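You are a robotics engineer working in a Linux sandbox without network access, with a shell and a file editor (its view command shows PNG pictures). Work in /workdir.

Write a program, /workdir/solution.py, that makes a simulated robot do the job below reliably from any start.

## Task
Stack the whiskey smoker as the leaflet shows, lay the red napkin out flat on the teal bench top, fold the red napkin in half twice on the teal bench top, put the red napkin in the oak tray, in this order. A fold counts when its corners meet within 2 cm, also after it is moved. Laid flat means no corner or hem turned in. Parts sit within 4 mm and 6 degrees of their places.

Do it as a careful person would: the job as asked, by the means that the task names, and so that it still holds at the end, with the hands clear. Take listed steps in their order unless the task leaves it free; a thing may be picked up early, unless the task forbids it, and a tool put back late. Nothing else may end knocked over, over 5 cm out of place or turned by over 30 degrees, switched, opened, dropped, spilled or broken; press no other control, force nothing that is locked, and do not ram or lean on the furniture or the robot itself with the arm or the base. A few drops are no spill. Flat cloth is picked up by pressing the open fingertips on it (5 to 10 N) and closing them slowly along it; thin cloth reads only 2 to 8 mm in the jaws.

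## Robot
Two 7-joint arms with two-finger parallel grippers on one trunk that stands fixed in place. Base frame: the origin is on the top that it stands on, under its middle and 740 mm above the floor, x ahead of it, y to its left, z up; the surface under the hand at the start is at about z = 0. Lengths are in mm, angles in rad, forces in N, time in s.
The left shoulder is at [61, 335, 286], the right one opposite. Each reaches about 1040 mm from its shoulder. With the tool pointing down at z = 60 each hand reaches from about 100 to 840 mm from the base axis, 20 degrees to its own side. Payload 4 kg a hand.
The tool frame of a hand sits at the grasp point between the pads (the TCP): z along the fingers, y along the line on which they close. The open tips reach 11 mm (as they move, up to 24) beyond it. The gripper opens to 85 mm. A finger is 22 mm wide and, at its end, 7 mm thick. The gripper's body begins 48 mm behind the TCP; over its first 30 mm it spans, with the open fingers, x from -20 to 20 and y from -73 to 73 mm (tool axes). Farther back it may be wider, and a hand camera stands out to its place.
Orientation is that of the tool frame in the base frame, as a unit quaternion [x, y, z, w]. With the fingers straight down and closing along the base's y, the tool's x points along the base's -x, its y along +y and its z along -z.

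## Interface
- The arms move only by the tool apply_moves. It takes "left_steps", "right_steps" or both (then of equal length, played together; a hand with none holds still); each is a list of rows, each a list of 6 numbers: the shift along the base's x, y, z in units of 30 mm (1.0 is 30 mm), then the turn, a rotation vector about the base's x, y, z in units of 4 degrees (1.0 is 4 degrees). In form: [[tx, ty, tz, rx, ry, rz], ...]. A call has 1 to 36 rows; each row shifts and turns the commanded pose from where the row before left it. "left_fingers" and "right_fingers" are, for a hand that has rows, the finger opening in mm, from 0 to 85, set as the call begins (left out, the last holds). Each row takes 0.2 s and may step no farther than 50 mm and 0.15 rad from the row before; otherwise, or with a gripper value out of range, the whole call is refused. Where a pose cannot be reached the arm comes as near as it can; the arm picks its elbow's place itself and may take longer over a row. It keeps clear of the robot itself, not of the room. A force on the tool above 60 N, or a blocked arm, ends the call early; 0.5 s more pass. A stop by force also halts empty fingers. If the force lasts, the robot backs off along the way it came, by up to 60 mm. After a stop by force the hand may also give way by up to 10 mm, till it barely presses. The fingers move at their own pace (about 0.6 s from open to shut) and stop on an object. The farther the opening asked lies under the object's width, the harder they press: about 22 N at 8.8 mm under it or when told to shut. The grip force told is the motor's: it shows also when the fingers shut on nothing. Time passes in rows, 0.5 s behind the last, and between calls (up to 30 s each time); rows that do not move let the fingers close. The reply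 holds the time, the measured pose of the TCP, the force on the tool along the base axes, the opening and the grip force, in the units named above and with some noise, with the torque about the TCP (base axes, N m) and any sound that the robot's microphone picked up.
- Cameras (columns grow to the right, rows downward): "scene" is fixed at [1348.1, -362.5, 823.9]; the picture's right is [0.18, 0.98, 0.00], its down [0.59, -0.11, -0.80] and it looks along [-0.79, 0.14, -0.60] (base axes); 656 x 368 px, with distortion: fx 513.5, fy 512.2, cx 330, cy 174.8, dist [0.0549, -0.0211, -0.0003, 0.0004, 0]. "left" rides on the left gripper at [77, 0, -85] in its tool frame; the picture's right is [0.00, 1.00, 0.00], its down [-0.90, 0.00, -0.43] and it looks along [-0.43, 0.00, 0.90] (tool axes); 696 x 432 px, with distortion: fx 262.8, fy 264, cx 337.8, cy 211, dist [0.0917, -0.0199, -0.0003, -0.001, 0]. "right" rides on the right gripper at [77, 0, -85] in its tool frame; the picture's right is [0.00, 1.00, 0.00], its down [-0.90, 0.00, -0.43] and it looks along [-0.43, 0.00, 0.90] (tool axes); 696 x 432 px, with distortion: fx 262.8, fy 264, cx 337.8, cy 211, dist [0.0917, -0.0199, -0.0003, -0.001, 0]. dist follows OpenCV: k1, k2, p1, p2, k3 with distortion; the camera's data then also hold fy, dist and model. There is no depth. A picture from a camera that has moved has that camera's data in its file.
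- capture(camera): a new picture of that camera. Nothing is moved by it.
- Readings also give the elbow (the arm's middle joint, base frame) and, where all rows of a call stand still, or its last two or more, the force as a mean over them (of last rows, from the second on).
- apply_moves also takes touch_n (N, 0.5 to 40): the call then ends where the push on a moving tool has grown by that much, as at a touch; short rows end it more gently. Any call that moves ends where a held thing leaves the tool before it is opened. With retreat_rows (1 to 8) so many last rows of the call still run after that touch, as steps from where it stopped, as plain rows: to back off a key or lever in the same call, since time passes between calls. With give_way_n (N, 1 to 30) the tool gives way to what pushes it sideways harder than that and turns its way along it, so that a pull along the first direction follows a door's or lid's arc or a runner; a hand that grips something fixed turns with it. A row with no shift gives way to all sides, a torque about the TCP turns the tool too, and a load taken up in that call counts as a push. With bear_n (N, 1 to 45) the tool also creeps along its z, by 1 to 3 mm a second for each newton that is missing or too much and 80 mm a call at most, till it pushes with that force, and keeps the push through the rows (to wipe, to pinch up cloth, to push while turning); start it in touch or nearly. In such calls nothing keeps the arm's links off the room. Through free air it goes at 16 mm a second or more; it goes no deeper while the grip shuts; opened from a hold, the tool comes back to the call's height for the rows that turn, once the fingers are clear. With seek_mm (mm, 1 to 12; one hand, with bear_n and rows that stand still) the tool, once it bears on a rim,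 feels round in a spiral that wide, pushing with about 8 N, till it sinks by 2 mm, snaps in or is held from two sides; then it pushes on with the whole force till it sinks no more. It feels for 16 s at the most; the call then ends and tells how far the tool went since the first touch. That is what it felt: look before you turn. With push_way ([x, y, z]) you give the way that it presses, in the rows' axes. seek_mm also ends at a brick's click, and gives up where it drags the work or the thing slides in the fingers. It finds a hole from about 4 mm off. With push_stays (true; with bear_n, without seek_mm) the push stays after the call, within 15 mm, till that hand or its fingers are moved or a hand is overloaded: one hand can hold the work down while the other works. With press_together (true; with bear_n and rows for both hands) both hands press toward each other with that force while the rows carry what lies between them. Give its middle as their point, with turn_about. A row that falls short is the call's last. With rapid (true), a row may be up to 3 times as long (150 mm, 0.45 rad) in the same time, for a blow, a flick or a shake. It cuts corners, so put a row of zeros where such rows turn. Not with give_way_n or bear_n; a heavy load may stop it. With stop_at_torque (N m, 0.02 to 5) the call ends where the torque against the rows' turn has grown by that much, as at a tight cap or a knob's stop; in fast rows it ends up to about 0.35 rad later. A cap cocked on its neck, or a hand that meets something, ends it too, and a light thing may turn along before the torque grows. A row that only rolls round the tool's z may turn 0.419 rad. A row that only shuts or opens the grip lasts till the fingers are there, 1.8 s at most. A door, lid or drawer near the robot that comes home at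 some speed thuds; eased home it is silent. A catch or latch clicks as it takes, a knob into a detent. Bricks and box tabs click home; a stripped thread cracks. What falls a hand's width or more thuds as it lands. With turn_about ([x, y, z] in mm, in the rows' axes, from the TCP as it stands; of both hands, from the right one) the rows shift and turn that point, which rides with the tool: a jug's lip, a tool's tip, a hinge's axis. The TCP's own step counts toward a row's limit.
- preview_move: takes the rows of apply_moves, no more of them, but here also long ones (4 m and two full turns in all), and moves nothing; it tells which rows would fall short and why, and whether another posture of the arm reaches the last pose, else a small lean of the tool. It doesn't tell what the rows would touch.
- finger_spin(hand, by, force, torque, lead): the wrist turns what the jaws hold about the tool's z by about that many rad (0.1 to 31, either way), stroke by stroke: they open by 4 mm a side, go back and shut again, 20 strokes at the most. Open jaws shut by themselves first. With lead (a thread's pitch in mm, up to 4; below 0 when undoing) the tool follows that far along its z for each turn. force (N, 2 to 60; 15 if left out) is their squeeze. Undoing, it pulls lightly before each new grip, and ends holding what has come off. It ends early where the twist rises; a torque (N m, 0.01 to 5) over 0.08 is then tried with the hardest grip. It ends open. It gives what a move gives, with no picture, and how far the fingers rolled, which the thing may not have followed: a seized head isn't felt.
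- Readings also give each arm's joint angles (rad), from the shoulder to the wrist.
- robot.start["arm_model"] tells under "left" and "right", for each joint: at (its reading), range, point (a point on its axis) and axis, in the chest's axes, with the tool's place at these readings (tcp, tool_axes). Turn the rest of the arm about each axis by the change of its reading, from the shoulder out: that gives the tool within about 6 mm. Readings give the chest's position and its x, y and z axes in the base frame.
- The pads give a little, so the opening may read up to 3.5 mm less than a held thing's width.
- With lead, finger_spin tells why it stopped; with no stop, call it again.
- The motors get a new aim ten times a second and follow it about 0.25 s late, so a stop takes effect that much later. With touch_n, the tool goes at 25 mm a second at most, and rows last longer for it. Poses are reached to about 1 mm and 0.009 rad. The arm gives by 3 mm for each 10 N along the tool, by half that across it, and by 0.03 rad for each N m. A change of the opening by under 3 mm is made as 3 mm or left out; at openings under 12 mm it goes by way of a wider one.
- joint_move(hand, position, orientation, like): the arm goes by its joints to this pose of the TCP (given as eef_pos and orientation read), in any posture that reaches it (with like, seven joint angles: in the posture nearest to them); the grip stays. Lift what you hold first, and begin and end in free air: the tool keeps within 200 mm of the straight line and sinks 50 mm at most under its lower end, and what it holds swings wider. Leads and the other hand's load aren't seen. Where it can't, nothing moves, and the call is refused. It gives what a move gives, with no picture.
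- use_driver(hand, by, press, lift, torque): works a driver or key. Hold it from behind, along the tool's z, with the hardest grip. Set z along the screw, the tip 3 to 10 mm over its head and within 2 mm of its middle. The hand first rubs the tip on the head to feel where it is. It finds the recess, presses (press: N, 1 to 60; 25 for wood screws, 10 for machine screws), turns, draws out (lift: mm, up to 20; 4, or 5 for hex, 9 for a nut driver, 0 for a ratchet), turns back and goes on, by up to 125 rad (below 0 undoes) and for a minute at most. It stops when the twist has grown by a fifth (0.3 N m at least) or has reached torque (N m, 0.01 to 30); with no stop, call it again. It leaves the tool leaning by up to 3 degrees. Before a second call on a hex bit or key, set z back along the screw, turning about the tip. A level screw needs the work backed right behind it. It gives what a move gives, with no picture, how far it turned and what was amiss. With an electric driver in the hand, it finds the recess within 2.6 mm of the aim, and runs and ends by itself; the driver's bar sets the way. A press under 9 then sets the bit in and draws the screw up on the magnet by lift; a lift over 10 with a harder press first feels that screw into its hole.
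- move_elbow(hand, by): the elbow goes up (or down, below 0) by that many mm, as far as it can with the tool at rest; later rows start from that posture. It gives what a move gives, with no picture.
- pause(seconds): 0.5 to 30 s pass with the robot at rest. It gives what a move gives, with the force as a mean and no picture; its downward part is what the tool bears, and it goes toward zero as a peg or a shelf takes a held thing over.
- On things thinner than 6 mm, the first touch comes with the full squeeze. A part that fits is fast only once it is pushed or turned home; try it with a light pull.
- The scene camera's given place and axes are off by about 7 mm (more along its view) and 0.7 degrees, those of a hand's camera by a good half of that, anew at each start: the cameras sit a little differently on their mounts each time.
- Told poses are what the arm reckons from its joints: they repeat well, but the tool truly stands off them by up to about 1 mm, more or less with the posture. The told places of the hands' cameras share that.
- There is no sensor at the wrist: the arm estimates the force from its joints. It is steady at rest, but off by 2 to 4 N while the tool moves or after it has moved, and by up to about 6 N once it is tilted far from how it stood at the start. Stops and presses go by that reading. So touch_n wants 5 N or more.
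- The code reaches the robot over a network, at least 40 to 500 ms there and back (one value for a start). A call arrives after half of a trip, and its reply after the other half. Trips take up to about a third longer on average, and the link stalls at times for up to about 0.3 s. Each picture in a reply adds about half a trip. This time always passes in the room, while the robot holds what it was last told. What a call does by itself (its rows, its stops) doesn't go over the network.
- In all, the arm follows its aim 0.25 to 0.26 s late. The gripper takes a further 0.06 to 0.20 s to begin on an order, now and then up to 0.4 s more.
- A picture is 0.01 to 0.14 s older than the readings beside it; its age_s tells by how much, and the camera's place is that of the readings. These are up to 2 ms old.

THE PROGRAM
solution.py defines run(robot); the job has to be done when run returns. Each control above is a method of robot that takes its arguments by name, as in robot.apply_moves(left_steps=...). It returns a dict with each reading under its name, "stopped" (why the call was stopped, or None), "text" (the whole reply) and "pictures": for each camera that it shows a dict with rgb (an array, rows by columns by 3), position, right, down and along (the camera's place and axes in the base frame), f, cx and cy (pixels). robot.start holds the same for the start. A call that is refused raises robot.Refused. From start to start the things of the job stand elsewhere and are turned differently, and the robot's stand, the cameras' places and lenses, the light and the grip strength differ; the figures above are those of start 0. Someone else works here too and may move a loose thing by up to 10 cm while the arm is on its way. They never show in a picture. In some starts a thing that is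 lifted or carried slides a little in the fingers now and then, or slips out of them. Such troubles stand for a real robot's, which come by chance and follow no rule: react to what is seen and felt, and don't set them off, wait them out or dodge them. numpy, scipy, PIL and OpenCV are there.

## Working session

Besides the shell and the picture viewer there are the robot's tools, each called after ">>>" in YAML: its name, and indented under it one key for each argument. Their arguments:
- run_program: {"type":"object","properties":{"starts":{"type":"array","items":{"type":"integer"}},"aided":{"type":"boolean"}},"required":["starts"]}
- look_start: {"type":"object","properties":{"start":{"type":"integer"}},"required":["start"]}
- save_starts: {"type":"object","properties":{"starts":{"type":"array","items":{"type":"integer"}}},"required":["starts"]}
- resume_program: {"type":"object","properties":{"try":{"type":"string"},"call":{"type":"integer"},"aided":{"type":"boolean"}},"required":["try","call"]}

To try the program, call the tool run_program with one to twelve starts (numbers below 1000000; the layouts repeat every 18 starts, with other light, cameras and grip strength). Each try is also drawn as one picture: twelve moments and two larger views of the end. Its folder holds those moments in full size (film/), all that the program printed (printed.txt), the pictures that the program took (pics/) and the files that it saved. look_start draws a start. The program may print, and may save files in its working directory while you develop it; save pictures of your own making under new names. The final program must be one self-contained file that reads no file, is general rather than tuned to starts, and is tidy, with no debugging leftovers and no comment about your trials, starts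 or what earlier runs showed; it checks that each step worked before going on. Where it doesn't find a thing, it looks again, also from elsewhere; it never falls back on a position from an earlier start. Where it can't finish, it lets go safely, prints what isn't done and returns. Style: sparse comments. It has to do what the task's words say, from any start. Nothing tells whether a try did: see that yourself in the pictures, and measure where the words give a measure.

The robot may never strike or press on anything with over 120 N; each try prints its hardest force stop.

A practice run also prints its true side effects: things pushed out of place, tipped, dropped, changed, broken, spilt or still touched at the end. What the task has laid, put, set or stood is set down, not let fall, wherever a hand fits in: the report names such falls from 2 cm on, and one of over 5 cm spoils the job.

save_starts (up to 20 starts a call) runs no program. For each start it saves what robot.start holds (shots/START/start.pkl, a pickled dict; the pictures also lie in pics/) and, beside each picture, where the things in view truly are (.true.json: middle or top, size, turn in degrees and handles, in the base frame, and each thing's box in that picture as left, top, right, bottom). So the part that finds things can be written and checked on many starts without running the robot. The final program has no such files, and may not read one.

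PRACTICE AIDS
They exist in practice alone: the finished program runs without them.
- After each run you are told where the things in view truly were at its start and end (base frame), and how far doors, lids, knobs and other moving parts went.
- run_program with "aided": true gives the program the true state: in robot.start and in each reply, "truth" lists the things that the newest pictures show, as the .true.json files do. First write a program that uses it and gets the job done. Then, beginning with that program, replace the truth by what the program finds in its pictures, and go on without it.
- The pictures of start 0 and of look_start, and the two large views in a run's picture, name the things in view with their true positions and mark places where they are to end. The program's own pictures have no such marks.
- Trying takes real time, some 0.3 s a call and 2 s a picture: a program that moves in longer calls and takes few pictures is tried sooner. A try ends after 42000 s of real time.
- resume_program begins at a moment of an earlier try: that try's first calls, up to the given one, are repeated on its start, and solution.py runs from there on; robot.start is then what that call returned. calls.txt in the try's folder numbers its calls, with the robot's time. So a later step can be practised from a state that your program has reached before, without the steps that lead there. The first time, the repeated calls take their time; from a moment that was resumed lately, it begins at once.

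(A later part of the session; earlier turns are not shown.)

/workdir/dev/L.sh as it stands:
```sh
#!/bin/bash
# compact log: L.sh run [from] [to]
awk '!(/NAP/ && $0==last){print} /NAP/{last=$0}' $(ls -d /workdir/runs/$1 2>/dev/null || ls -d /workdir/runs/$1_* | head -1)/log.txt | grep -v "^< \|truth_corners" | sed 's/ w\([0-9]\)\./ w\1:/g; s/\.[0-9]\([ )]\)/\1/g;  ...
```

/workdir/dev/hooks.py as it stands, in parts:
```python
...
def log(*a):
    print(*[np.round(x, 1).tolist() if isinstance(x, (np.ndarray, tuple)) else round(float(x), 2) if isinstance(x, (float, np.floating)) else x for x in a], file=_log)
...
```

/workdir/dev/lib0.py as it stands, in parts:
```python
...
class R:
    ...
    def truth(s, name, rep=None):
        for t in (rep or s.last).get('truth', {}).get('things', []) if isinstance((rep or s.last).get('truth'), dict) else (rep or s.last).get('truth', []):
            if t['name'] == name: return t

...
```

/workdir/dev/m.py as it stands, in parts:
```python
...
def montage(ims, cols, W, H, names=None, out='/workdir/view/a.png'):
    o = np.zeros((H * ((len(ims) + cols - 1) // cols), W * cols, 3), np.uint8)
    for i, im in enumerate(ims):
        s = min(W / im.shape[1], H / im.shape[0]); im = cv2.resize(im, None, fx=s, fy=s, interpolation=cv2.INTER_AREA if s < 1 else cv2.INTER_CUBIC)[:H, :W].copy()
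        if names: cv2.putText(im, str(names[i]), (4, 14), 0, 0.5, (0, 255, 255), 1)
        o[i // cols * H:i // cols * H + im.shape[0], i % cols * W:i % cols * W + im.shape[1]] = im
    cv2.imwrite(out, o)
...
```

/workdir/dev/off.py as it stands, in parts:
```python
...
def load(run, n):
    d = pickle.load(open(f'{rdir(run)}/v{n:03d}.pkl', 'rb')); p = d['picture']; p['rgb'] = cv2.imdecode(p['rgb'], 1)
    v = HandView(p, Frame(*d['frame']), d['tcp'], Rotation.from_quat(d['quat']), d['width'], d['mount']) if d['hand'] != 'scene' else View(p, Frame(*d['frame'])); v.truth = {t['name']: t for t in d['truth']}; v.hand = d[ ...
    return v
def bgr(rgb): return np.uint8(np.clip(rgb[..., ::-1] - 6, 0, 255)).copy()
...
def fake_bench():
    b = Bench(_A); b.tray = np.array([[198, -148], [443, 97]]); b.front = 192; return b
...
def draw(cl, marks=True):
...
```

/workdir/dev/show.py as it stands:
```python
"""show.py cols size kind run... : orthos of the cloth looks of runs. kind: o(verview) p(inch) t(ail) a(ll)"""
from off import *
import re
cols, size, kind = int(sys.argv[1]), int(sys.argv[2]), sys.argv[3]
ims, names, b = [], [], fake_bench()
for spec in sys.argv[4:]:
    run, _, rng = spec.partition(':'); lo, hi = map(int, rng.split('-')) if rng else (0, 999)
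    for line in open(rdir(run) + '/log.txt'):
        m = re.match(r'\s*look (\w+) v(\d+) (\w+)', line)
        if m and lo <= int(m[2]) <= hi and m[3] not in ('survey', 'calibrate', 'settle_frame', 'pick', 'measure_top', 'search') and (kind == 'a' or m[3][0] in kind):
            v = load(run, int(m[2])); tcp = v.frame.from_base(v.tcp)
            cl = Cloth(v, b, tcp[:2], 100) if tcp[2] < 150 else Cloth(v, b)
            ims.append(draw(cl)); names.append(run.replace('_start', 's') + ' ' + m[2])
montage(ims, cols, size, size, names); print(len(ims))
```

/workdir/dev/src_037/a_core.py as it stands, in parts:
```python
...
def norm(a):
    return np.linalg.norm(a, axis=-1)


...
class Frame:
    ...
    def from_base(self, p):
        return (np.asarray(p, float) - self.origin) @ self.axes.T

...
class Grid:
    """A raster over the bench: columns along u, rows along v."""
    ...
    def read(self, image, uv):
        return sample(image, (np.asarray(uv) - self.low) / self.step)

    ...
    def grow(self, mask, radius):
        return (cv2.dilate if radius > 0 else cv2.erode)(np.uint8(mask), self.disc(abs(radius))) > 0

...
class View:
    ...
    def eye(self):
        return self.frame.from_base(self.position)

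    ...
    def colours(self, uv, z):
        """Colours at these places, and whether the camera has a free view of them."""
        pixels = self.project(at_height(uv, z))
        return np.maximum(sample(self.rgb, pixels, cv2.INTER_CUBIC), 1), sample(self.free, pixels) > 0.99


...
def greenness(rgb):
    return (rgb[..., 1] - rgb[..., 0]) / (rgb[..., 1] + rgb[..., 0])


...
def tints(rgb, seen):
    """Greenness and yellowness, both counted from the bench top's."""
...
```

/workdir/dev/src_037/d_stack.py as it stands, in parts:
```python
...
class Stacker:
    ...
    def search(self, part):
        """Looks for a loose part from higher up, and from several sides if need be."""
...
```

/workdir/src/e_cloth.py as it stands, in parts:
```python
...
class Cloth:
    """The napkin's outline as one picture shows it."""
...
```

```bash
cd /workdir; dev/L.sh 040_start5 | sed -n '/STACKED/,/Traceback/p' | cut -c1-210 | tail -72
```

```text
 #158 t240 l(265 69 300 h90) w85 g0 Fz1  
   J [[0.4 -0.1 -0.1 2.0 -0.0 1.3 0.2]] was [0.4 -0.1 -0.1 2.0 -0.0 1.3 0.2]
 #159 t241 r(-0 -60 429 h180 p10) w85 g0 Fz1  
   J [[-0.3 0.2 -1.1 1.4 0.1 1.5 0.0]] was [-0.3 0.2 -1.1 1.4 0.1 1.5 0.0]
 r39  cloth v039 area 0.31 whole 1 (-65 -111 f14) (-41 -107 f15) (13 -66 f2) (-17 38 f5) (-200 93 f9) (-240 72 f7) (-154 -109 f3)
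  NAP [[12 -69 1] [-199 97 1] [-32 -16 14] [-44 -97 5]] open 0.31 top 51.0
box [332 332 13] None
> take
 #161 t246 l(6 -62 93 h184) w45 g0 Fz0 r(-198 86 95 h76) w45 g0 Fz-0  
> pinch left 183.28
 l40  cloth v040 area 0.13 whole 0 (10 -71 f3) (-18 36 f5)
 #163 t248 l(3 -68 27 h183) w45 g0 Fz0  
 #164 t249 l(2 -68 23 h183) w45 g0 Fz5 B 
 #165 t250 l(-16 -58 26 h183) w4:8 g0 Fz5  
 #166 t251 l(-17 -58 26 h183) w0:0 g30 Fz3  
 #167 t252 l(5 -66 93 h184) w0:0 g30 Fz-1  
 #168 t254 l(4 -66 93 h184) w45 g0 Fz-0  
 l41  cloth v041 area 0.14 whole 0 (18 -62 f1)
  NAP [[18 -61 1] [-199 97 1] [-27 -16 6] [-45 -100 1]] open 0.31 top 50.0
 #170 t256 l(8 -56 26 h182) w45 g0 Fz0  
 #171 t256 l(6 -56 23 h182) w46 g1 Fz7 B 
 #172 t258 l(-12 -46 26 h182) w3:6 g0 Fz6  
 #173 t259 l(-12 -46 26 h182) w0:0 g29 Fz4  
 #174 t260 l(9 -56 92 h183) w0:0 g30 Fz1  
 #175 t261 l(9 -56 93 h183) w45 g0 Fz2  
 l42  cloth v042 area 0.13 whole 0 (22 -55 f1)
  NAP [[22 -52 2] [-201 97 1] [-28 -13 3] [-42 -97 1]] open 0.32 top 49.0
 #177 t263 l(7 -47 25 h181) w45 g0 Fz0  
 #178 t264 l(6 -47 23 h181) w45 g1 Fz5 B 
 #179 t265 l(-12 -38 26 h181) w3:6 g0 Fz4  
 #180 t266 l(-12 -37 26 h181) w0:0 g30 Fz2  
 #181 t267 l(9 -47 94 h181) w0:0 g30 Fz-0  
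 #182 t268 l(8 -47 93 h181) w45 g0 Fz-0  
> lay_down
> overview
 #183 t272 l(265 68 300 h90) w85 g0 Fz-1 r(-0 -59 430 h180 p10) w85 g0 Fz-0  
 #184 t273 l(265 68 299 h90) w85 g0 Fz-1  
   J [[0.4 -0.1 -0.1 2.0 -0.0 1.3 0.2]] was [0.4 -0.1 -0.1 2.0 -0.0 1.3 0.2]
 #185 t274 r(-0 -59 429 h180 p10) w85 g0 Fz-0  
   J [[-0.3 0.2 -1.1 1.4 0.1 1.5 0.0]] was [-0.3 0.2 -1.1 1.4 0.1 1.5 0.0]
 r43  cloth v043 area 0.33 whole 1 (-60 -116 f11) (-32 -105 f10) (27 -41 f2) (-17 57 f5) (-202 92 f9) (-242 70 f7) (-151 -109 f2)
  NAP [[26 -43 1] [-201 96 1] [-27 -10 2] [-42 -95 1]] open 0.32 top 48.0
box [332 332 13] None
> take
 #187 t278 l(19 -37 95 h22) w45 g0 Fz1 r(-146 -102 95 h122) w45 g0 Fz1  
> pinch left 21.66
 l44  cloth v044 area 0.12 whole 0 (-61 -114 f8) (-31 -101 f11) (28 -39 f1)
 #189 t280 l(20 -35 25 h22) w45 g0 Fz1  
 #190 t281 l(20 -36 23 h23) w45 g0 Fz6 B 
 #191 t282 l(0 -27 25 h22) w3:2 g0 Fz5  
 #192 t283 l(-0 -27 25 h22) w0:0 g30 Fz3  
 #193 t284 l(22 -36 94 h22) w0:0 g30 Fz0  
 #194 t286 l(22 -36 94 h22) w45 g0 Fz-0  
 l45  cloth v045 area 0.12 whole 0 (-58 -117 f8) (-29 -103 f12) (19 -41 f5)
  NAP [[18 -37 16] [-201 96 1] [-25 -12 3] [-41 -95 1]] open 0.33 top 47.0
 #196 t287 l(8 -37 26 h22) w45 g0 Fz0  
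 #197 t288 l(6 -36 22 h23) w46 g1 Fz5 B 
 #198 t289 l(-12 -28 25 h22) w3:6 g0 Fz8  
 #199 t290 l(-12 -28 26 h22) w2:0 g37 Fz4  
> pinch right 121.79
 r46  cloth v046 area 0.10 whole 0 (-120 -108 f12) (-146 -110 f10)
  NAP [[-11 -24 4] [-201 96 1] [-24 -13 0] [-42 -95 1]] open 0.31 top 47.0
 #201 t292 r(-141 -105 24 h135) w45 g0 Fz1  
 #202 t293 r(-141 -104 22 h135) w45 g0 Fz6 B 
 #203 t294 r(-125 -89 25 h135) w4:0 g3 Fz6  
 #204 t295 r(-125 -89 25 h135) w1:6 g36 Fz4  
> spread False
 #205 t298 l(69 58 388 h89 p2) w2:0 g37 Fz-2 r(-71 59 391 h89 p-3) w1:6 g37 Fz4  
 #206 t299 l(69 58 388 h89 p2) w2:0 g37 Fz-6 r(-72 59 391 h89 p-2) w1:6 g36 Fz7  
 #207 t300 l(69 59 389 h89 p2) w2:0 g37 Fz1 r(-72 59 391 h89 p-2) w1:6 g37 Fz-0  in row 1 (left hand): the arm was blocked (hand on the other a
   J [[0.6 0.3 -0.1 1.2 0.0 1.6 0.1] [0.3 0.6 -0.5 0.8 0.2 1.8 -1.5]] was [0.6 0.3 -0.1 1.2 0.0 1.6 0.1]
Traceback (most recent call last):
```

```bash
cd /workdir/dev; python3 show.py 4 400 o 040_start1:25-28 040_start4:25-28 040_start3:25-28 040_start6:27-30 040_start8:25-28 040_start9:25-28; cd ..; for s in 1 4 3 6 8 9; do dev/L.sh 040_start$s | sed -n '/STACKED/,$p' | grep -m1 -A14 "NAP" | grep "NAP\|> pinch\|l(.*r(" | cut -c1-130| head -4; done
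```

```text
12
  NAP [[-79 -33 1] [9 -105 1] [131 14 1] [-35 74 1]] open 0.31 top 62.0
 #93 t189 l(142 16 94 h172) w45 g0 Fz0 r(-40 78 94 h40) w45 g0 Fz-1  
> pinch left 171.7
> pinch right 400.1
  NAP [[-83 -32 1] [4 -104 1] [127 14 1] [-38 75 1]] open 0.31 top 62.0
 #94 t151 l(141 19 95 h171) w45 g0 Fz1 r(-43 83 93 h40) w45 g0 Fz0  
> pinch left 171.4
> pinch right 399.8
  NAP [[-81 -33 1] [6 -106 1] [129 13 1] [-36 74 1]] open 0.31 top 62.0
 #94 t151 l(136 18 93 h168) w45 g0 Fz3 r(-45 78 95 h38) w44 g0 Fz1  
> pinch left 168.44
> pinch right 397.63
  NAP [[-82 -31 1] [5 -104 1] [128 15 1] [-37 75 1]] open 0.31 top 62.0
 #110 t214 l(138 22 95 h165) w45 g0 Fz1 r(-42 78 95 h41) w45 g0 Fz2  
> pinch left 164.92
> pinch right 400.86
  NAP [[-82 -33 1] [5 -106 1] [128 12 1] [-38 73 1]] open 0.31 top 62.0
 #95 t166 l(136 18 95 h172) w45 g0 Fz1 r(-47 75 95 h40) w45 g0 Fz2  
> pinch left 171.96
> pinch right 399.69
  NAP [[-79 -34 1] [9 -106 1] [131 13 1] [-35 73 1]] open 0.31 top 62.0
 #95 t167 l(139 17 94 h170) w45 g0 Fz1 r(-43 80 94 h41) w45 g0 Fz-4  
> pinch left 169.85
> pinch right 400.98
```

View /workdir/view/a.png

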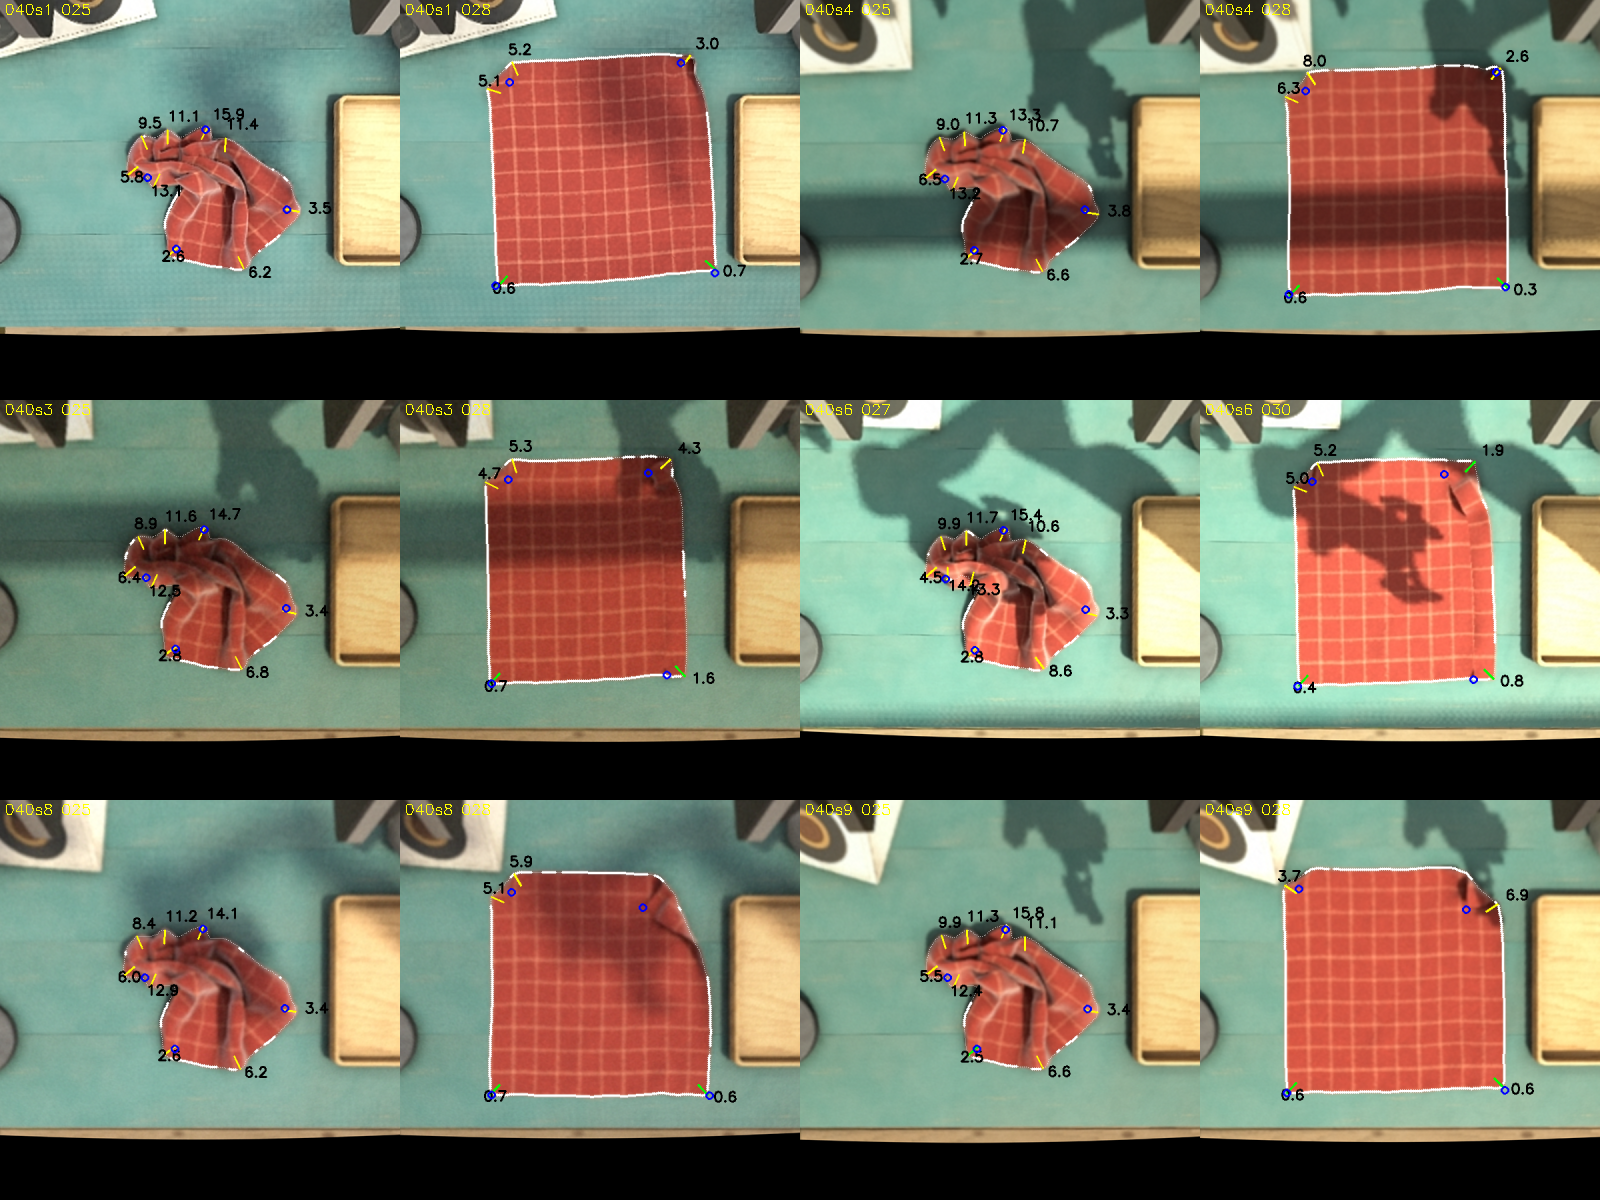

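```bash
cd /workdir; for s in 0 1 2 3 4 6 7 8 9 10 11; do echo "== $s"; dev/L.sh 040_start$s | sed -n '/STACKED/,/FLAT call/p' | awk '/^> take/{getline; print "T", $0} /^> spread/{print; getline; print} /^> smooth/{print} /^> overview/{o=1} o&&/NAP/{print; o=0} /^box/{print}' | grep -v "None" | sed 's/ w[0-9:]* g[0-9]* Fz-\?[0-9]*//g' | tail -n +5 | cut -c1-120 | tr '\n' '|' | sed 's/  */ /g'; echo; done
```

```text
== 0
 NAP [[-147 127 1] [181 96 1] [130 -212 28] [-132 -181 9]] open 0.96 top 28.0|T #133 t217 l(-141 120 95 h52) r(-121 -205 95 h292) |> spread True| #144 t234 l(142 60 390 h90) r(-142 60 390 h90) | NAP [[124 -180 8] [30 134 1] [-254 -41 1] [-151 -172 8]] open 0.69 top 37.0|T #155 t260 l(25 126 96 h112) r(-245 -43 94 h4) |> spread True| #166 t273 l(141 60 389 h90) r(-140 59 388 h90) | NAP [[148 148 6] [132 -168 12] [-171 -170 15] [-163 137 5]] open 0.98 top 15.0|box [332 332 13] [([149.0 -183.0] 22) ([150.0 149.0] 3) ([-180.0 154.0] 14) ([-181.0 -176.0] 6)]|> smooth|> smooth| NAP [[148 148 6] [146 -182 8] [-171 -170 15] [-174 146 13]] open 0.98 top 15.0|box [332 332 13] [([152.0 -185.0] 6) ([150.0 149.0] 4) ([-177.0 153.0] 5) ([-180.0 -176.0] 7)]|
== 1
 NAP [[-156 129 1] [173 109 1] [121 -205 19] [-136 -177 9]] open 0.96 top 19.0|T #113 t229 l(-148 123 95 h49) r(-128 -199 94 h294) |> spread True| #124 t251 l(132 62 393 h90) r(-123 62 391 h92) |
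== 2
 NAP [[-158 133 1] [167 119 1] [151 -209 10] [-140 -172 11]] open 0.96 top 11.0|box [332 332 13] [([161.0 -210.0] 5) ([165.0 117.0] 1) ([-159.0 130.0] 2) ([-168.0 -203.0] 24)]|> smooth|box [332 332 13] [([161.0 -211.0] 5) ([165.0 116.0] 0) ([-159.0 129.0] 2) ([-169.0 -203.0] 25)]|T #117 t225 l(160 110 93 h135) r(-152 126 94 h49) | NAP [[-158 133 1] [145 96 1] [151 -209 10] [-140 -172 11]] open 0.95 top 12.0|> spread True| #135 t252 l(131 59 389 h90) r(-129 59 388 h90) | NAP [[-165 -173 30] [124 -173 10] [112 147 1] [-213 101 1]] open 0.92 top 30.0|T #143 t276 l(105 141 94 h130) r(-207 92 95 h33) |> spread True| #154 t293 l(143 60 388 h90) r(-142 58 387 h90) | NAP [[-170 158 1] [153 145 1] [139 -177 11] [-152 -141 10]] open 0.97 top 11.0|box [332 332 13] [([145.0 -187.0] 8) ([157.0 148.0] 7) ([-177.0 158.0] 8) ([-182.0 -162.0] 16)]|> smooth| NAP [[-170 158 1] [153 145 1] [139 -177 11] [-163 -155 12]] open 0.98 top 12.0|box [332 332 13] [([145.0 -187.0] 8) ([157.0 148.0] 7) ([-177.0 159.0] 9) ([-184.0 -177.0] 17)]|T #173 t338 l(148 139 94 h139) r(-164 148 95 h47) |> spread True| #184 t355 l(141 59 388 h90) r(-141 60 390 h90) | NAP [[-165 -186 15] [131 -163 9] [125 158 1] [-199 136 1]] open 0.99 top 15.0|box [332 332 13] [([147.0 -175.0] 12) ([127.0 162.0] 7) ([-207.0 131.0] 8) ([-185.0 -189.0] 9)]|> smooth| NAP [[-165 -186 15] [138 -171 9] [125 158 1] [-199 136 1]] open 0.99 top 15.0|box [332 332 13] [([147.0 -175.0] 7) ([126.0 162.0] 6) ([-208.0 131.0] 9) ([-185.0 -188.0] 9)]|
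== 3
 NAP [[-162 126 1] [100 113 11] [72 -190 3] [-137 -180 9]] open 0.87 top 22.0|T #114 t187 l(-158 120 94 h49) r(-127 -203 95 h288) |> spread True| #125 t205 l(133 60 393 h90 p2) r(-125 62 392 h92 p-2) |
== 4
 NAP [[-167 142 1] [158 130 1] [144 -192 22] [-142 -163 12]] open 0.98 top 22.0|box [332 332 13] [([154.0 -195.0] 2) ([161.0 131.0] 1) ([-167.0 141.0] 2) ([-170.0 -192.0] 27)]|> smooth|box [332 332 13] [([154.0 -196.0] 2) ([160.0 131.0] 1) ([-167.0 142.0] 2) ([-170.0 -192.0] 27)]|T #118 t191 l(154 125 93 h135) r(-159 138 95 h48) | NAP [[-167 142 1] [139 109 1] [144 -192 22] [-142 -163 12]] open 0.97 top 22.0|> spread True| #136 t211 l(131 60 389 h90) r(-130 60 388 h90) | NAP [[-186 -191 4] [123 -171 10] [107 152 1] [-216 115 1]] open 0.98 top 19.0|T #146 t235 l(104 148 95 h129) r(-207 111 94 h46) |> spread True| #157 t248 l(140 60 389 h90) r(-139 59 387 h90) | NAP [[-194 138 3] [134 140 1] [133 -186 12] [-168 -178 16]] open 0.99 top 16.0|box [332 332 13] [([142.0 -194.0] 8) ([142.0 144.0] 6) ([-194.0 140.0] 2) ([-183.0 -200.0] 23)]|> smooth|box [332 332 13] [([142.0 -194.0] 8) ([142.0 144.0] 6) ([-194.0 140.0] 2) ([-183.0 -200.0] 23)]|T #172 t276 l(134 134 94 h135) r(-189 136 96 h43) | NAP [[-190 142 2] [111 117 1] [141 -181 12] [-164 -172 16]] open 0.97 top 16.0|> spread True| #183 t290 l(142 60 388 h90) r(-141 59 386 h90) | NAP [[-175 -172 3] [132 -164 10] [156 155 1] [-170 156 5]] open 0.99 top 10.0|box [332 332 13] [([148.0 -177.0] 14) ([162.0 160.0] 6) ([-176.0 164.0] 10) ([-175.0 -169.0] 2)]|> smooth| NAP [[-175 -172 3] [140 -172 10] [156 155 1] [-170 156 5]] open 0.99 top 10.0|box [332 332 13] [([147.0 -176.0] 5) ([161.0 160.0] 6) ([-176.0 164.0] 9) ([-175.0 -169.0] 2)]|
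== 6
 NAP [[-154 130 1] [110 119 9] [67 -188 3] [-131 -177 12]] open 0.87 top 19.0|T #130 t252 l(134 113 93 h134) r(-146 122 95 h48) |> spread False| #141 t268 l(128 60 389 h90) r(-127 59 387 h90) | NAP [[-156 6 6] [99 -79 1] [150 203 -37] [-43 182 -104]] open 0.67 top 17.0|T #153 t292 l(124 -75 94 h55) r(-150 10 94 h152) |> spread False| #164 t308 l(128 60 387 h90) r(-128 58 386 h90) | NAP [[-152 -189 17] [94 -181 1] [102 134 1] [-156 135 1]] open 0.87 top 18.0|T #175 t335 l(128 130 95 h134) r(-150 128 95 h44) |> spread False| #186 t351 l(123 59 389 h90) r(-123 58 388 h90) | NAP [[-166 135 1] [95 133 6] [73 -179 2] [-146 -175 17]] open 0.88 top 17.0|T #195 t372 l(124 127 94 h135) r(-159 126 95 h44) |> spread False| #213 t397 l(124 60 387 h90) r(-124 59 387 h90) |
== 7
 NAP [[-179 123 1] [147 117 1] [149 -215 9] [-150 -182 13]] open 0.98 top 13.0|box [332 332 13] [([150.0 -216.0] 2) ([145.0 113.0] 1) ([-182.0 120.0] 3) ([-183.0 -209.0] 25)]|> smooth| NAP [[-181 123 1] [147 117 1] [149 -214 10] [-172 -207 21]] open 0.98 top 21.0|box [332 332 13] [([149.0 -216.0] 1) ([144.0 114.0] 1) ([-183.0 119.0] 2) ([-185.0 -218.0] 7)]|
== 8
 NAP [[-163 142 1] [165 144 1] [65 -138 2] [-133 -161 12]] open 0.92 top 31.0|T #115 t206 l(155 136 95 h133) r(-158 137 95 h46) |> spread True| #126 t221 l(144 60 390 h90) r(-143 59 388 h90) | NAP [[-172 -174 2] [140 -159 10] [150 162 1] [-178 156 1]] open 0.99 top 10.0|box [332 332 13] [([150.0 -169.0] 12) ([146.0 160.0] 1) ([-186.0 158.0] 8) ([-179.0 -176.0] 8)]|> smooth| NAP [[-172 -174 2] [147 -165 10] [150 162 1] [-178 156 1]] open 0.99 top 10.0|box [332 332 13] [([150.0 -168.0] 5) ([146.0 160.0] 1) ([-186.0 158.0] 8) ([-179.0 -175.0] 8)]|
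== 9
 NAP [[-170 140 1] [157 135 1] [99 -135 24] [-151 -167 18]] open 0.95 top 31.0|T #118 t212 l(150 125 94 h136) r(-164 133 95 h48) |> spread True| #136 t236 l(132 60 388 h90) r(-131 58 386 h90) | NAP [[-169 -139 22] [126 -152 9] [145 170 1] [-184 171 1]] open 0.98 top 22.0|box [332 332 13] [([136.0 -164.0] 13) ([145.0 169.0] 4) ([-190.0 173.0] 7) ([-192.0 -151.0] 11)]|> smooth|> smooth| NAP [[-193 -157 9] [132 -159 9] [144 170 1] [-184 171 1]] open 0.99 top 9.0|box [332 332 13] [([135.0 -165.0] 6) ([145.0 169.0] 4) ([-189.0 173.0] 7) ([-195.0 -157.0] 0)]|
== 10
 NAP [[-176 149 1] [150 154 1] [151 -179 12] [-141 -153 10]] open 0.97 top 12.0|box [332 332 13] [([159.0 -181.0] 2) ([151.0 150.0] 0) ([-174.0 144.0] 2) ([-170.0 -185.0] 26)]|> smooth|box [332 332 13] [([159.0 -181.0] 2) ([153.0 150.0] 1) ([-174.0 144.0] 2) ([-168.0 -187.0] 26)]|T #121 t210 l(147 144 94 h133) r(-166 142 95 h46) | NAP [[-176 149 1] [130 130 2] [153 -177 11] [-141 -153 10]] open 0.96 top 11.0|> spread True| #132 t223 l(143 60 387 h90) r(-141 59 389 h90) | NAP [[-177 -169 1] [135 -158 9] [147 164 1] [-178 161 1]] open 0.99 top 9.0|box [332 332 13] [([149.0 -172.0] 12) ([151.0 164.0] 4) ([-181.0 162.0] 7) ([-177.0 -170.0] 3)]|> smooth| NAP [[-177 -169 1] [141 -165 10] [147 164 1] [-178 161 1]] open 0.99 top 10.0|box [332 332 13] [([149.0 -172.0] 5) ([151.0 164.0] 4) ([-180.0 162.0] 7) ([-177.0 -169.0] 4)]|
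== 11
 NAP [[-174 117 1] [156 112 1] [146 -206 33] [-138 -188 12]] open 0.96 top 33.0|T #114 t201 l(149 102 93 h136) r(-166 114 95 h46) |> spread True| #132 t224 l(133 60 387 h90) r(-132 57 388 h90) | NAP [[-186 -185 18] [124 -170 10] [117 151 3] [-211 119 1]] open 0.96 top 28.0|T #143 t248 l(111 145 94 h133) r(-204 115 95 h40) |> spread True| #154 t262 l(144 59 388 h90) r(-143 59 390 h90) | NAP [[-179 151 7] [146 141 1] [138 -184 9] [-174 -165 12]] open 0.98 top 12.0|box [332 332 13] [([141.0 -191.0] 4) ([153.0 140.0] 6) ([-181.0 152.0] 3) ([-188.0 -183.0] 19)]|> smooth| NAP [[-179 151 7] [146 141 1] [138 -184 9] [-181 -175 8]] open 0.98 top 9.0|box [332 332 13] [([141.0 -190.0] 4) ([153.0 141.0] 6) ([-181.0 153.0] 3) ([-187.0 -183.0] 9)]|
```

```bash
cd /workdir; for s in 2:117 9:118 ; do echo "== $s"; dev/L.sh 040_start${s%:*} | sed -n "/#${s#*:} /,/> spread/p" | cut -c1-140; done; python3 - <<'P'
import glob, re
ok = {}
for d in sorted(glob.glob('/workdir/runs/0[34][0-9]_*')):
    if d < '/workdir/runs/036': continue
    L = open(d + '/log.txt').read().split('\n'); out = ''
    for i, l in enumerate(L):
        if l.startswith('> pinch') and len(l.split()) == 4:
            j = i + 1; seq = ''
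            while j < len(L) and not L[j].startswith(('>', '<')):
                if 'bear_n' in L[j] and j + 2 < len(L):
                    w = float(re.search(r' w([\d.]+)', L[j + 2])[1]); seq += '+' if w > .6 else '-'
                j += 1
            out += ' ' + l.split()[2][0] + seq
    print(d[-12:], out)
P
```

```text
== 2:117
 #117 t225 l(160 110 93 h135) w45 g0 Fz0 r(-152 126 94 h49) w45 g0 Fz2  
> pinch left 134.85
 l30  cloth v030 area 0.11 whole 0 (168 117 f1)
 #119 t228 l(162 111 26 h135) w45 g0 Fz1  
 #120 t229 l(161 111 22 h135) w45 g0 Fz6 B 
 #121 t231 l(146 95 25 h135) w3:6 g0 Fz5  
 #122 t232 l(145 95 25 h135) w1:6 g22 Fz3  
> pinch right 408.68
 r31  cloth v031 area 0.11 whole 0 (-157 134 f1)
  NAP [[-158 133 1] [145 96 1] [151 -209 10] [-140 -172 11]] open 0.95 top 12.0
 #124 t235 r(-151 128 25 h49) w45 g0 Fz1  
 #125 t236 r(-152 128 23 h49) w45 g0 Fz3 B 
 #126 t238 r(-137 111 25 h49) w3:2 g0 Fz3  
 #127 t239 r(-137 111 25 h49) w0:0 g18 Fz2  
 #128 t241 r(-151 128 95 h49) w0:0 g18 Fz0  
 #129 t242 r(-151 128 95 h49) w44 g0 Fz1  
 r32  cloth v032 area 0.11 whole 0 (-137 129 f9) (-156 108 f7)
  NAP [[-143 117 1] [145 96 1] [149 -207 10] [-143 -168 11]] open 0.95 top 11.0
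 #131 t245 r(-128 120 25 h49) w44 g0 Fz1  
 #132 t246 r(-129 121 22 h49) w45 g0 Fz6 B 
 #133 t248 r(-115 104 25 h49) w3:6 g0 Fz6  
 #134 t249 r(-114 103 25 h49) w2:0 g22 Fz6  
> spread True
== 9:118
 #118 t212 l(150 125 94 h136) w45 g0 Fz1 r(-164 133 95 h48) w45 g0 Fz-0  
> pinch left 135.9
 l29  cloth v029 area 0.12 whole 0 (157 133 f0)
 #120 t214 l(152 128 25 h134) w45 g0 Fz0  
 #121 t216 l(152 127 22 h134) w45 g1 Fz8 B 
 #122 t217 l(137 112 25 h134) w2:8 g0 Fz4  
 #123 t218 l(136 111 25 h134) w1:7 g38 Fz3  
> pinch right 407.75
 r30  cloth v030 area 0.11 whole 0 (-169 141 f2)
  NAP [[-170 140 1] [137 112 2] [153 -196 1] [-151 -166 17]] open 0.96 top 17.0
 #125 t220 r(-164 135 26 h50) w45 g0 Fz-1  
 #126 t222 r(-164 135 22 h50) w45 g2 Fz6 B 
 #127 t223 r(-151 120 25 h50) w3:6 g0 Fz4  
 #128 t224 r(-150 118 25 h50) w0:0 g31 Fz4  
 #129 t226 r(-163 134 92 h50) w0:0 g31 Fz-4  
 #130 t227 r(-163 134 92 h50) w45 g0 Fz-4  
 r31  cloth v031 area 0.11 whole 0 (-149 137 f11) (-170 118 f5)
  NAP [[-156 125 1] [137 112 2] [148 -193 1] [-158 -158 17]] open 0.96 top 17.0
 #132 t229 r(-141 128 25 h50) w45 g0 Fz-2  
 #133 t230 r(-141 129 22 h50) w45 g1 Fz7 B 
 #134 t232 r(-127 113 25 h50) w3:6 g0 Fz3  
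 #135 t233 r(-127 112 25 h50) w1:7 g39 Fz3  
> spread True
036_start100 
036_start101  l+ r l+ r+ l+ r-+ l+ r+ l+ r+ l+ r+ l+ l+ r+ l+ r+ l+ r+ l+ r+ l-+ r+ l+ r+ l+ r+ l-+ r+
036_start102  l+ r+ l+ r+ l+ r+ l+ r+ l-+ r-+ l+ r+ l+ r+ l+ r+
036_start103 
036_start104 
036_start105  l+ r+ l+ r+ l+ r+ l+ r+ l+ r+ l+ r-+ l+ r+ l+ r+ l+ r+ l+ r+ l+ r+ l+ r-+ l+ r-+
036_start106  l+ r+ l+ r+ l+ r+ l+ r+ l+
036_start107 
037_start100  l+ r+ l+ r+ l+ r+ l+ r+
037_start103  l+ r+ l+ r+ l+ r+ l+ r+ l+ r+ l+ r+ l+ r+ l+ r+ l+ r+
037_start104  l+ r+ l+ r+ l+ r+ l-+ r+ l-+ r+ l+ r+ l+ r+ l+ r+ l+ r+ l l l l+ r+ r+
037_start107  l+ r+ l+ r+ l+ r+ l+ r+ l--+ r+ l+ r+ l+ r+ l+ r+ l+ r+ l-+ l+ r+ l+ r+ l+ r+
037_start108  l+ r+ l+ r+ l+ r+ l+ r-+ l-+ r+ l+ r-+ l-+ r+ l+ r+ l+ r+ l+ r+
037_start109  l+ r+ l+ r+ l+ r+
037_start110  l+ r+ l+ r+ l+ r+ l-+ r+ l+ r+ l+ r+ l+ r+ l+ r+ l+ r+
037_start112  l+ r+ l+ r+ l+ r+ l+ r+ l+ r+
037_start116  l+ r+ l+ r+ l+ r+
037_start117  l+ r+ l+ r-+ l l l l l+ l+ r+ l+ r+ l+ r+ l+ r+ l+ r+ l+ r-+ l+ r+ l+ r+
038_start110 
039_start110 
s/040_start0  l+ r+ l+ r+ l+ r+
s/040_start1  l+ r+ l+ r+
/040_start10  l+ r+ l+ r+
/040_start11  l+ r+ l+ r-+ l+ r+
s/040_start2  l+ r+ l+ r-+ l+ r+ l+ r+
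s/040_start3  l+ r+ l+ r+
s/040_start4  l+ r+ l+ r-+ l+ r+ l+ r+ l+ r-+
s/040_start5  l+ r+ l l+ r+ l--- l-+ r+
s/040_start6  l+ r+ l+ r+ l+ r+ l+ r+ l+ r-+
s/040_start7  l+ r+ l+ r+ l+ r+ l+ r+
s/040_start8  l+ r+ l+ r+
s/040_start9  l+ r+ l+ r-+
```

```bash
cd /workdir; cp -r src dev/src_040; sed -n 150,355p src/d_stack.py
```

```text
            views = []
            for gap, z, turn, pitch in ((150, 220, -70, 0), (110, 280, 0, 20), (90, 130, 0, 15), (150, 200, 60, 0)):
                spot = at + toward * (gap + short + 15 * attempt)
                arms.move(left=Pose(*spot, z, heading_of(toward) + turn, pitch))
                views.append(arms.look('left'))
            mount, _, error = fit_mount(views, places, known=True)
            if error < 1.0:
                break
            for part in PARTS:
                place, score = spot_part(views[1], part, Grid(places[part] - 170, places[part] + 170, 2.0))
                if score > 0.55 and norm(place - places[part]) > 25:
                    places[part] = place
        else:
            raise Failed('the left camera could not be calibrated')
        arms.mount['left'] = mount

    def settle_frame(self, overview):
        """Finds the front edge and the tray, and puts the origin where the napkin will lie flat."""
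        arms, old = self.arms, self.arms.frame
        for shift in ((0, 0), (-60, 60), (60, 30)):
            arms.travel(330, left=Pose(110 + shift[0], 270 + shift[1], 400, 45, 5))
            view = arms.look('left')
            frame = find_front_edge([overview, view], old)
            if frame is not None:
                view.frame = frame
                tray = find_tray(view, Grid((-700, -600), (900, -8), 2.0))
                view.frame = old
                if tray is not None:
                    break
        else:
            raise Failed('the bench or the tray was not found')
        origin = np.array([tray[:, 0].min() - 28 - HALF, -HALF - 22])
        arms.frame = Frame(frame.to_base(at_height(origin, 0))[:2], frame.yaw)
        self.tray, self.front = tray - origin, -origin[1]
        self.places = {part: arms.frame.from_base(old.to_base(at_height(place, 0)))[:2]
                       for part, place in self.places.items()}


class Stacker:
    hand = 'right'

    def __init__(self, arms, bench):
        self.arms, self.bench = arms, bench

    def stance(self, part, uv, foot, prefer=None):
        """The pose that grips a part there with the most room around the hand."""
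        arms = self.arms
        outward = arms.outward(self.hand, uv)
        pitch = np.degrees(np.arcsin(np.clip((norm(uv - arms.shoulder(self.hand)) - 630) / 310, 0, 0.4)))
        if prefer is not None:
            pitch = prefer.pitch
        z = foot + part.grip_tips + tip_reach(part.grip_width) * np.cos(np.radians(pitch)) + 0.19 * pitch
        skip = [part] + (self.bench.stacked if foot else [])
        poses = [Pose(*uv, z, outward + 180 + turn, pitch) for turn in range(-120, 121, 15)]
        return max(poses, key=lambda pose: min(self.bench.room(pose, self.opening(part), skip), 18)
                   - abs(pose.heading - outward - 180) / (30 if pitch < 3 else 8))

    @staticmethod
    def opening(part):
        return min(part.grip_width + 22, 85)

    def search(self, part):
        """Looks for a loose part from higher up, and from several sides if need be."""
        arms, last = self.arms, self.bench.places[part]
        for turn, z in ((180, 300), (90, 380), (270, 380)):
            spot = last + unit(arms.shoulder(self.hand) - last) * max(0, norm(last - arms.shoulder(self.hand)) - 560)
            arms.travel(200, right=Pose(*spot, z, arms.outward(self.hand, spot) + turn, 8), fingers={self.hand: 85})
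            view = arms.look(self.hand)
            grid = Grid(last - z, last + z, 2.0)
            place, score = spot_part(view, part, grid)
            place, share = fit_part(view, COASTER_RIM if part is COASTER else part, place, reach=10)
            if score > 0.55 and share > 0.35:
                self.bench.places[part] = place
                return
        raise Failed(f'the {part.name} was not found')

    def measure_top(self, pitch, as_seat=False):
        """Where the stack's uppermost part has its axis. The seat round the basket is the chimney's."""
        arms, bench = self.arms, self.bench
        top = bench.stacked[-1]
        shape = CHIMNEY._replace(edges=CHIMNEY.edges[1:]) if as_seat and top is BASKET else top
        for attempt in range(3):
            at = bench.places[COASTER]
            heading = arms.outward(self.hand, at) + 180 + (0, 50, -50)[attempt]
            arms.travel(top.seat + top.height + 70, right=Pose(*at, top.seat + top.height + 75, heading, pitch))
            view = arms.look(self.hand)
            base, share = fit_part(view, COASTER_RIM, at, reach=8)
            if share > 0.35:
                centre, share = fit_part(view, shape, base, shape.seat, reach=5)
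                bench.places[COASTER] = base
                if share > 0.45:
                    return centre
            else:
                self.search(COASTER)
        return None

    def pick(self, part):
        arms, bench = self.arms, self.bench
        clear = max(p.height + p.seat * (p in bench.stacked) for p in PARTS) + 50
        for _ in range(5):
            pose = self.stance(part, bench.places[part], 0)
            arms.travel(clear, right=pose._replace(z=part.height + 65), fingers={self.hand: self.opening(part)})
            place, share = fit_part(arms.look(self.hand), part, bench.places[part])
            if share < 0.45:
                self.search(part)
                continue
            bench.places[part] = place
            pose = pose._replace(u=place[0], v=place[1])
            arms.move(right=pose._replace(z=part.height + 32))
            if arms.glide({self.hand: [pose]}, 10, touch_n=9) and arms.pose(self.hand).z > pose.z + 3:
                continue
            arms.move(right=pose, within=1.3)
            arms.rest([self.hand], 3, max(part.grip_width - 12, 0))
            if abs(arms.width(self.hand) - part.grip_width) < 4:
                held = arms.pose(self.hand)
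                along = way(held.heading)
                return held, along * ((place - held[:2]) @ along)
            arms.rest([self.hand], 2, self.opening(part))
        raise Failed(f'the {part.name} could not be picked up')

    def set_down(self, pose, entry):
        """Lowers the held part; where it lands on a rim up to entry higher, feels for the seat. True if it is seated."""
        arms = self.arms
        if not arms.move(right=pose._replace(z=pose.z + entry + 6), within=1.0):
            return False
        for _ in range(3):
            stopped = arms.glide({self.hand: [pose._replace(z=pose.z - 6)]}, 4, touch_n=7)
            if not stopped or arms.pose(self.hand).z < pose.z + 2.5:
                break
            if entry and arms.pose(self.hand).z < pose.z + entry + 4:
                arms.rest([self.hand], 2, bear_n=8, seek_mm=5, push_way=[0, 0, -1])
                break
        return -5 < arms.pose(self.hand).z - pose.z < 2.5

    def make_room(self):
        """Pushes the coaster, with the glass in it, out of the napkin's way."""
        arms, bench = self.arms, self.bench
        loose = [p for p in PARTS if p not in bench.stacked]

        def pusher(centre, ahead, gap):
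            return Pose(*(centre - gap * ahead), tip_reach(50) + 6, heading_of(ahead))

        def cost(aim):
            line, start = np.linspace(at, aim, 20)[4:], pusher(at, unit(aim - at), 76)
            gap = min(norm(line - bench.places[p]).min() - p.radius - COASTER.radius for p in loose)
            stay = min(norm(aim - bench.places[p]) - p.radius - COASTER.radius for p in loose)
            return (0.2 * norm(aim - at) + max(aim[0] + HALF + 160, 0) + 20 * max(10 - gap, 0) + max(45 - stay, 0)
                    + 20 * max(8 - bench.room(start, 50, bench.stacked), 0)
                    + 500 * (not arms.can_head(self.hand, aim, start.heading, 20)))

        for _ in range(3):
            at = bench.places[COASTER]
            if at[0] < -HALF - 130:
                return
            aim = min(Grid((-HALF - 190, -80), (-HALF - 138, bench.front - 72), 8.0).uv.reshape(-1, 2), key=cost)
            ahead = unit(aim - at)
            start = pusher(at, ahead, 76)
            arms.travel(150, {self.hand: 50}, right=start._replace(z=70))
            arms.glide({self.hand: [start]}, 10, touch_n=8)
            if arms.pose(self.hand).z < start.z + 6:
                arms.move(right=[pusher(aim, ahead, 63), pusher(aim, ahead, 80)], speed=10)
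                bench.places[COASTER] = aim
            arms.move(right=arms.raised(self.hand, 150))
            self.measure_top(0)
        if bench.places[COASTER][0] > -HALF - 110:
            raise Failed('the coaster could not be moved aside')

    def holds(self, part):
        return self.arms.width(self.hand) > part.grip_width - 4

    def add(self, part):
        arms, bench = self.arms, self.bench
        under = bench.stacked[-1]
        entry = under.seat + under.height - part.seat
        for _ in range(5):
            aim = self.measure_top(self.stance(part, bench.places[part], 0).pitch, as_seat=True)
            if aim is None:
                raise Failed(f'the {under.name} is not in its place')
            held, offset = self.pick(part)
            pose = self.stance(part, aim, part.seat, held)
            offset = way(pose.heading) * (offset @ way(held.heading))
            pose = pose._replace(u=aim[0] - offset[0], v=aim[1] - offset[1], z=held.z + part.seat)
            height = held.z + max(part.seat + entry + 14, 50)
            if arms.travel(height, right=pose._replace(z=height)) and self.holds(part) and self.set_down(pose, entry):
                released = arms.pose(self.hand)
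                arms.rest([self.hand], 2, self.opening(part))
                bench.stacked.append(part)
                centre = self.measure_top(0)
                if centre is not None and norm(centre - bench.places[COASTER]) < (4.5 if part is BASKET else 3.5):
                    return
                bench.stacked.pop()
                arms.move(right=released._replace(z=height + 30))
                arms.glide({self.hand: [released]}, 10, touch_n=9)
                arms.rest([self.hand], 3, max(part.grip_width - 12, 0))
            if self.holds(part) and arms.travel(height, right=held._replace(z=held.z + 25)):
                arms.glide({self.hand: [held._replace(z=held.z - 6)]}, 5, touch_n=7)
                arms.rest([self.hand], 2, self.opening(part))
            else:
                self.search(part)
        raise Failed(f'the {part.name} could not be seated')

    def run(self):
        for part in PARTS[1:]:
            self.add(part)
            if part is GLASS:
                self.make_room()
```

```bash
cd /workdir/dev; for r in 037_start104 037_start117 040_start5; do grep -A2 "^> pinch" ../runs/$r/log.txt | grep -B1 -A1 "look" | awk '/look/{v=$3} /cloth/{print v, $0}' | awk '$5<0.06' | cut -c1-110; done; cat > t23.py <<'P'
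from off import *
import re
b = fake_bench()
for d in sorted(glob.glob('/workdir/runs/040_*')):
    run = d.split('/')[-1]; out = []
    S = pickle.load(open(d + '/setup.pkl', 'rb'))
    for line in open(d + '/log.txt'):
        m = re.match(r'\s*look (\w+) v(\d+) (overview|edge)', line)
        if not m: continue
        v = load(run, int(m[2])); t = v.truth.get('teal bench top')
        if not t: continue
        y = np.radians(t['yaw']); f = v.frame
        e = [f.from_base(np.array(t['top']) + 350 * np.array([np.sin(y), -np.cos(y), 0]) + s * np.array([np.cos(y), np.sin(y), 0])) for s in (-400, 400)]
        true = np.interp(0, [e[0][0], e[1][0]], [e[0][1], e[1][1]])
        cloth = Cloth(v, b)
        grid = Grid((-230, S['front'] - 10), (230, S['front'] + 10), 0.5)
        rgb, seen = v.colours(grid.uv, 0)
        bare = seen.all(0) & ~cloth.grid.read(cloth.grid.grow(cloth.mask, 3), grid.uv).any(0)
        if bare.sum() < 40: out.append('-'); continue
        step = norm(np.gradient(np.median(rgb[:, bare], 1), axis=0))
        out.append('%s%.1f' % (m[3][0], grid.uv[step.argmax(), 0, 1] - true))
    print(run, 'survey %.1f' % (S['front'] - true), *out)
P
python3 t23.py
```

```text
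v051   cloth v051 area 0.05 whole 0 (-178 -177 f9.3)
040_start0 survey -2.5 o-1.0 o0.5 - o1.5 -
040_start1 survey -1.4 - -
040_start10 survey -1.0 o-1.0 - o-1.5 o-1.0 o-1.5 o-0.5 - o-0.5 - - o-1.5
040_start11 survey -0.4 - - - - - - - e1.1
040_start2 survey -0.5 o-1.5 o-1.0 o-1.5 o-1.5 o-1.0 o-1.0 o-1.5 o-1.0
040_start3 survey -1.0 o5.5 o5.0
040_start4 survey -2.6 - - o1.9 - - - - - - - - -
040_start5 survey -0.7 o5.8 o6.3 o1.8 o5.8 o6.3
040_start6 survey -2.7 o1.8 o1.3 o0.8 o-0.7 o1.3 o1.3
040_start7 survey -2.7 o-0.2 o-1.2 o-0.7 o-1.2 o-0.7 o-0.7 o1.3 o-1.2 o-0.7 o1.8
040_start8 survey -0.8 o4.2 o1.2 o4.7 o0.7 o4.7 e2.2 o4.2 o0.7 e0.7
040_start9 survey -1.0 o0.5 o0.5 o3.5 o4.0 o3.0 e1.5 o1.0
```

```bash
cd /workdir/dev; cat > t24.py <<'P'
from off import *
np.set_printoptions(precision=2, suppress=True, linewidth=200)
ims = []
for run, n in (('040_start8', 42), ('040_start9', 43), ('040_start11', 59), ('040_start11', 57)):
    v = load(run, n); t = v.truth.get('teal bench top')
    y = np.radians(t['yaw']); f = v.frame
    e = [f.from_base(np.array(t['top']) + 350 * np.array([np.sin(y), -np.cos(y), 0]) + s * np.array([np.cos(y), np.sin(y), 0])) for s in (-400, 400)]
    u0 = 200 if n < 50 else 160
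    true = np.interp(u0, [e[0][0], e[1][0]], [e[0][1], e[1][1]])
    grid = Grid((u0 - 15, true - 6), (u0 + 15, true + 7), 1.0)
    rgb, seen = v.colours(grid.uv, 0); p = np.median(rgb, 1)
    print(run, v.eye.round(), seen.mean()); print(greenness(p)); print(p[:, 1].round())
    ims.append(bgr(v.rgb))
v = load('037_start104', 51); ims.append(bgr(v.rgb)); c = Cloth(v, fake_bench(), v.frame.from_base(v.tcp)[:2], 120); ims.append(draw(c))
g = tints(c.rgb, np.ones(c.mask.shape, bool))[0]; print(np.percentile(g, [5, 20, 35, 50, 80]))
montage(ims, 3, 520, 330)
P
python3 t24.py; grep -n "^> pinch" -A3 ../runs/037_start117/log.txt | grep -A1 cloth | sed -n 9,22p | cut -c1-150
```

```text
040_start8 [-96. 177. 291.] 1.0
[ 0.12  0.12  0.12  0.12  0.12  0.12  0.1   0.06  0.02 -0.03 -0.06 -0.08 -0.08]
[172. 172. 172. 171. 170. 168. 166. 162. 157. 155. 153. 150. 148.]
040_start9 [-82. 183. 285.] 1.0
[ 0.1   0.1   0.1   0.09  0.06  0.02 -0.01 -0.05 -0.08 -0.1  -0.1  -0.11 -0.11]
[185. 184. 184. 184. 182. 180. 173. 166. 161. 160. 159. 159. 159.]
040_start11 [ 11. 180. 231.] 1.0
[ 0.1   0.1   0.1   0.1   0.09  0.08  0.03 -0.02 -0.06 -0.08 -0.09 -0.09 -0.09]
[245. 244. 243. 243. 241. 238. 232. 221. 215. 213. 208. 205. 209.]
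040_start11 [ 47.  85. 233.] 0.0
[0. 0. 0. 0. 0. 0. 0. 0. 0. 0. 0. 0. 0.]
[1. 1. 1. 1. 1. 1. 1. 1. 1. 1. 1. 1. 1.]
[-0.46 -0.14 -0.02 -0.    0.02]
--
196-  cloth v030 area 0.08 whole 0 (-156 122 f0.6)
197-  NAP [[-157, 123, 1], [169, 104, 1], [118, -132, 2], [-137, -185, 11]] open 0.9 top 24.0
--
236-  cloth v033 area 0.09 whole 0 (154 -159 f11.4) (182 -154 f9.2) (185 -122 f8.1) (143 -151 f10.8)
237-  NAP [[-216, -144, 12], [-49, 24, 13], [151, -159, 5], [-24, 91, 1]] open 0.49 top 32.0
--
255-  cloth v035 area 0.09 whole 0 (155 -158 f10.9) (182 -154 f9.0) (143 -151 f10.7)
256-  NAP [[-216, -144, 12], [-49, 24, 13], [151, -159, 5], [-24, 91, 1]] open 0.49 top 32.0
--
274-  cloth v037 area 0.09 whole 0 (154 -158 f11.8) (181 -154 f9.1) (186 -124 f8.0) (143 -151 f10.9)
275-  NAP [[-216, -144, 12], [-49, 24, 13], [151, -159, 5], [-24, 91, 1]] open 0.49 top 32.0
--
293-  cloth v039 area 0.09 whole 0 (182 -155 f8.8) (186 -124 f7.8) (143 -151 f10.7) (154 -158 f11.2)
```

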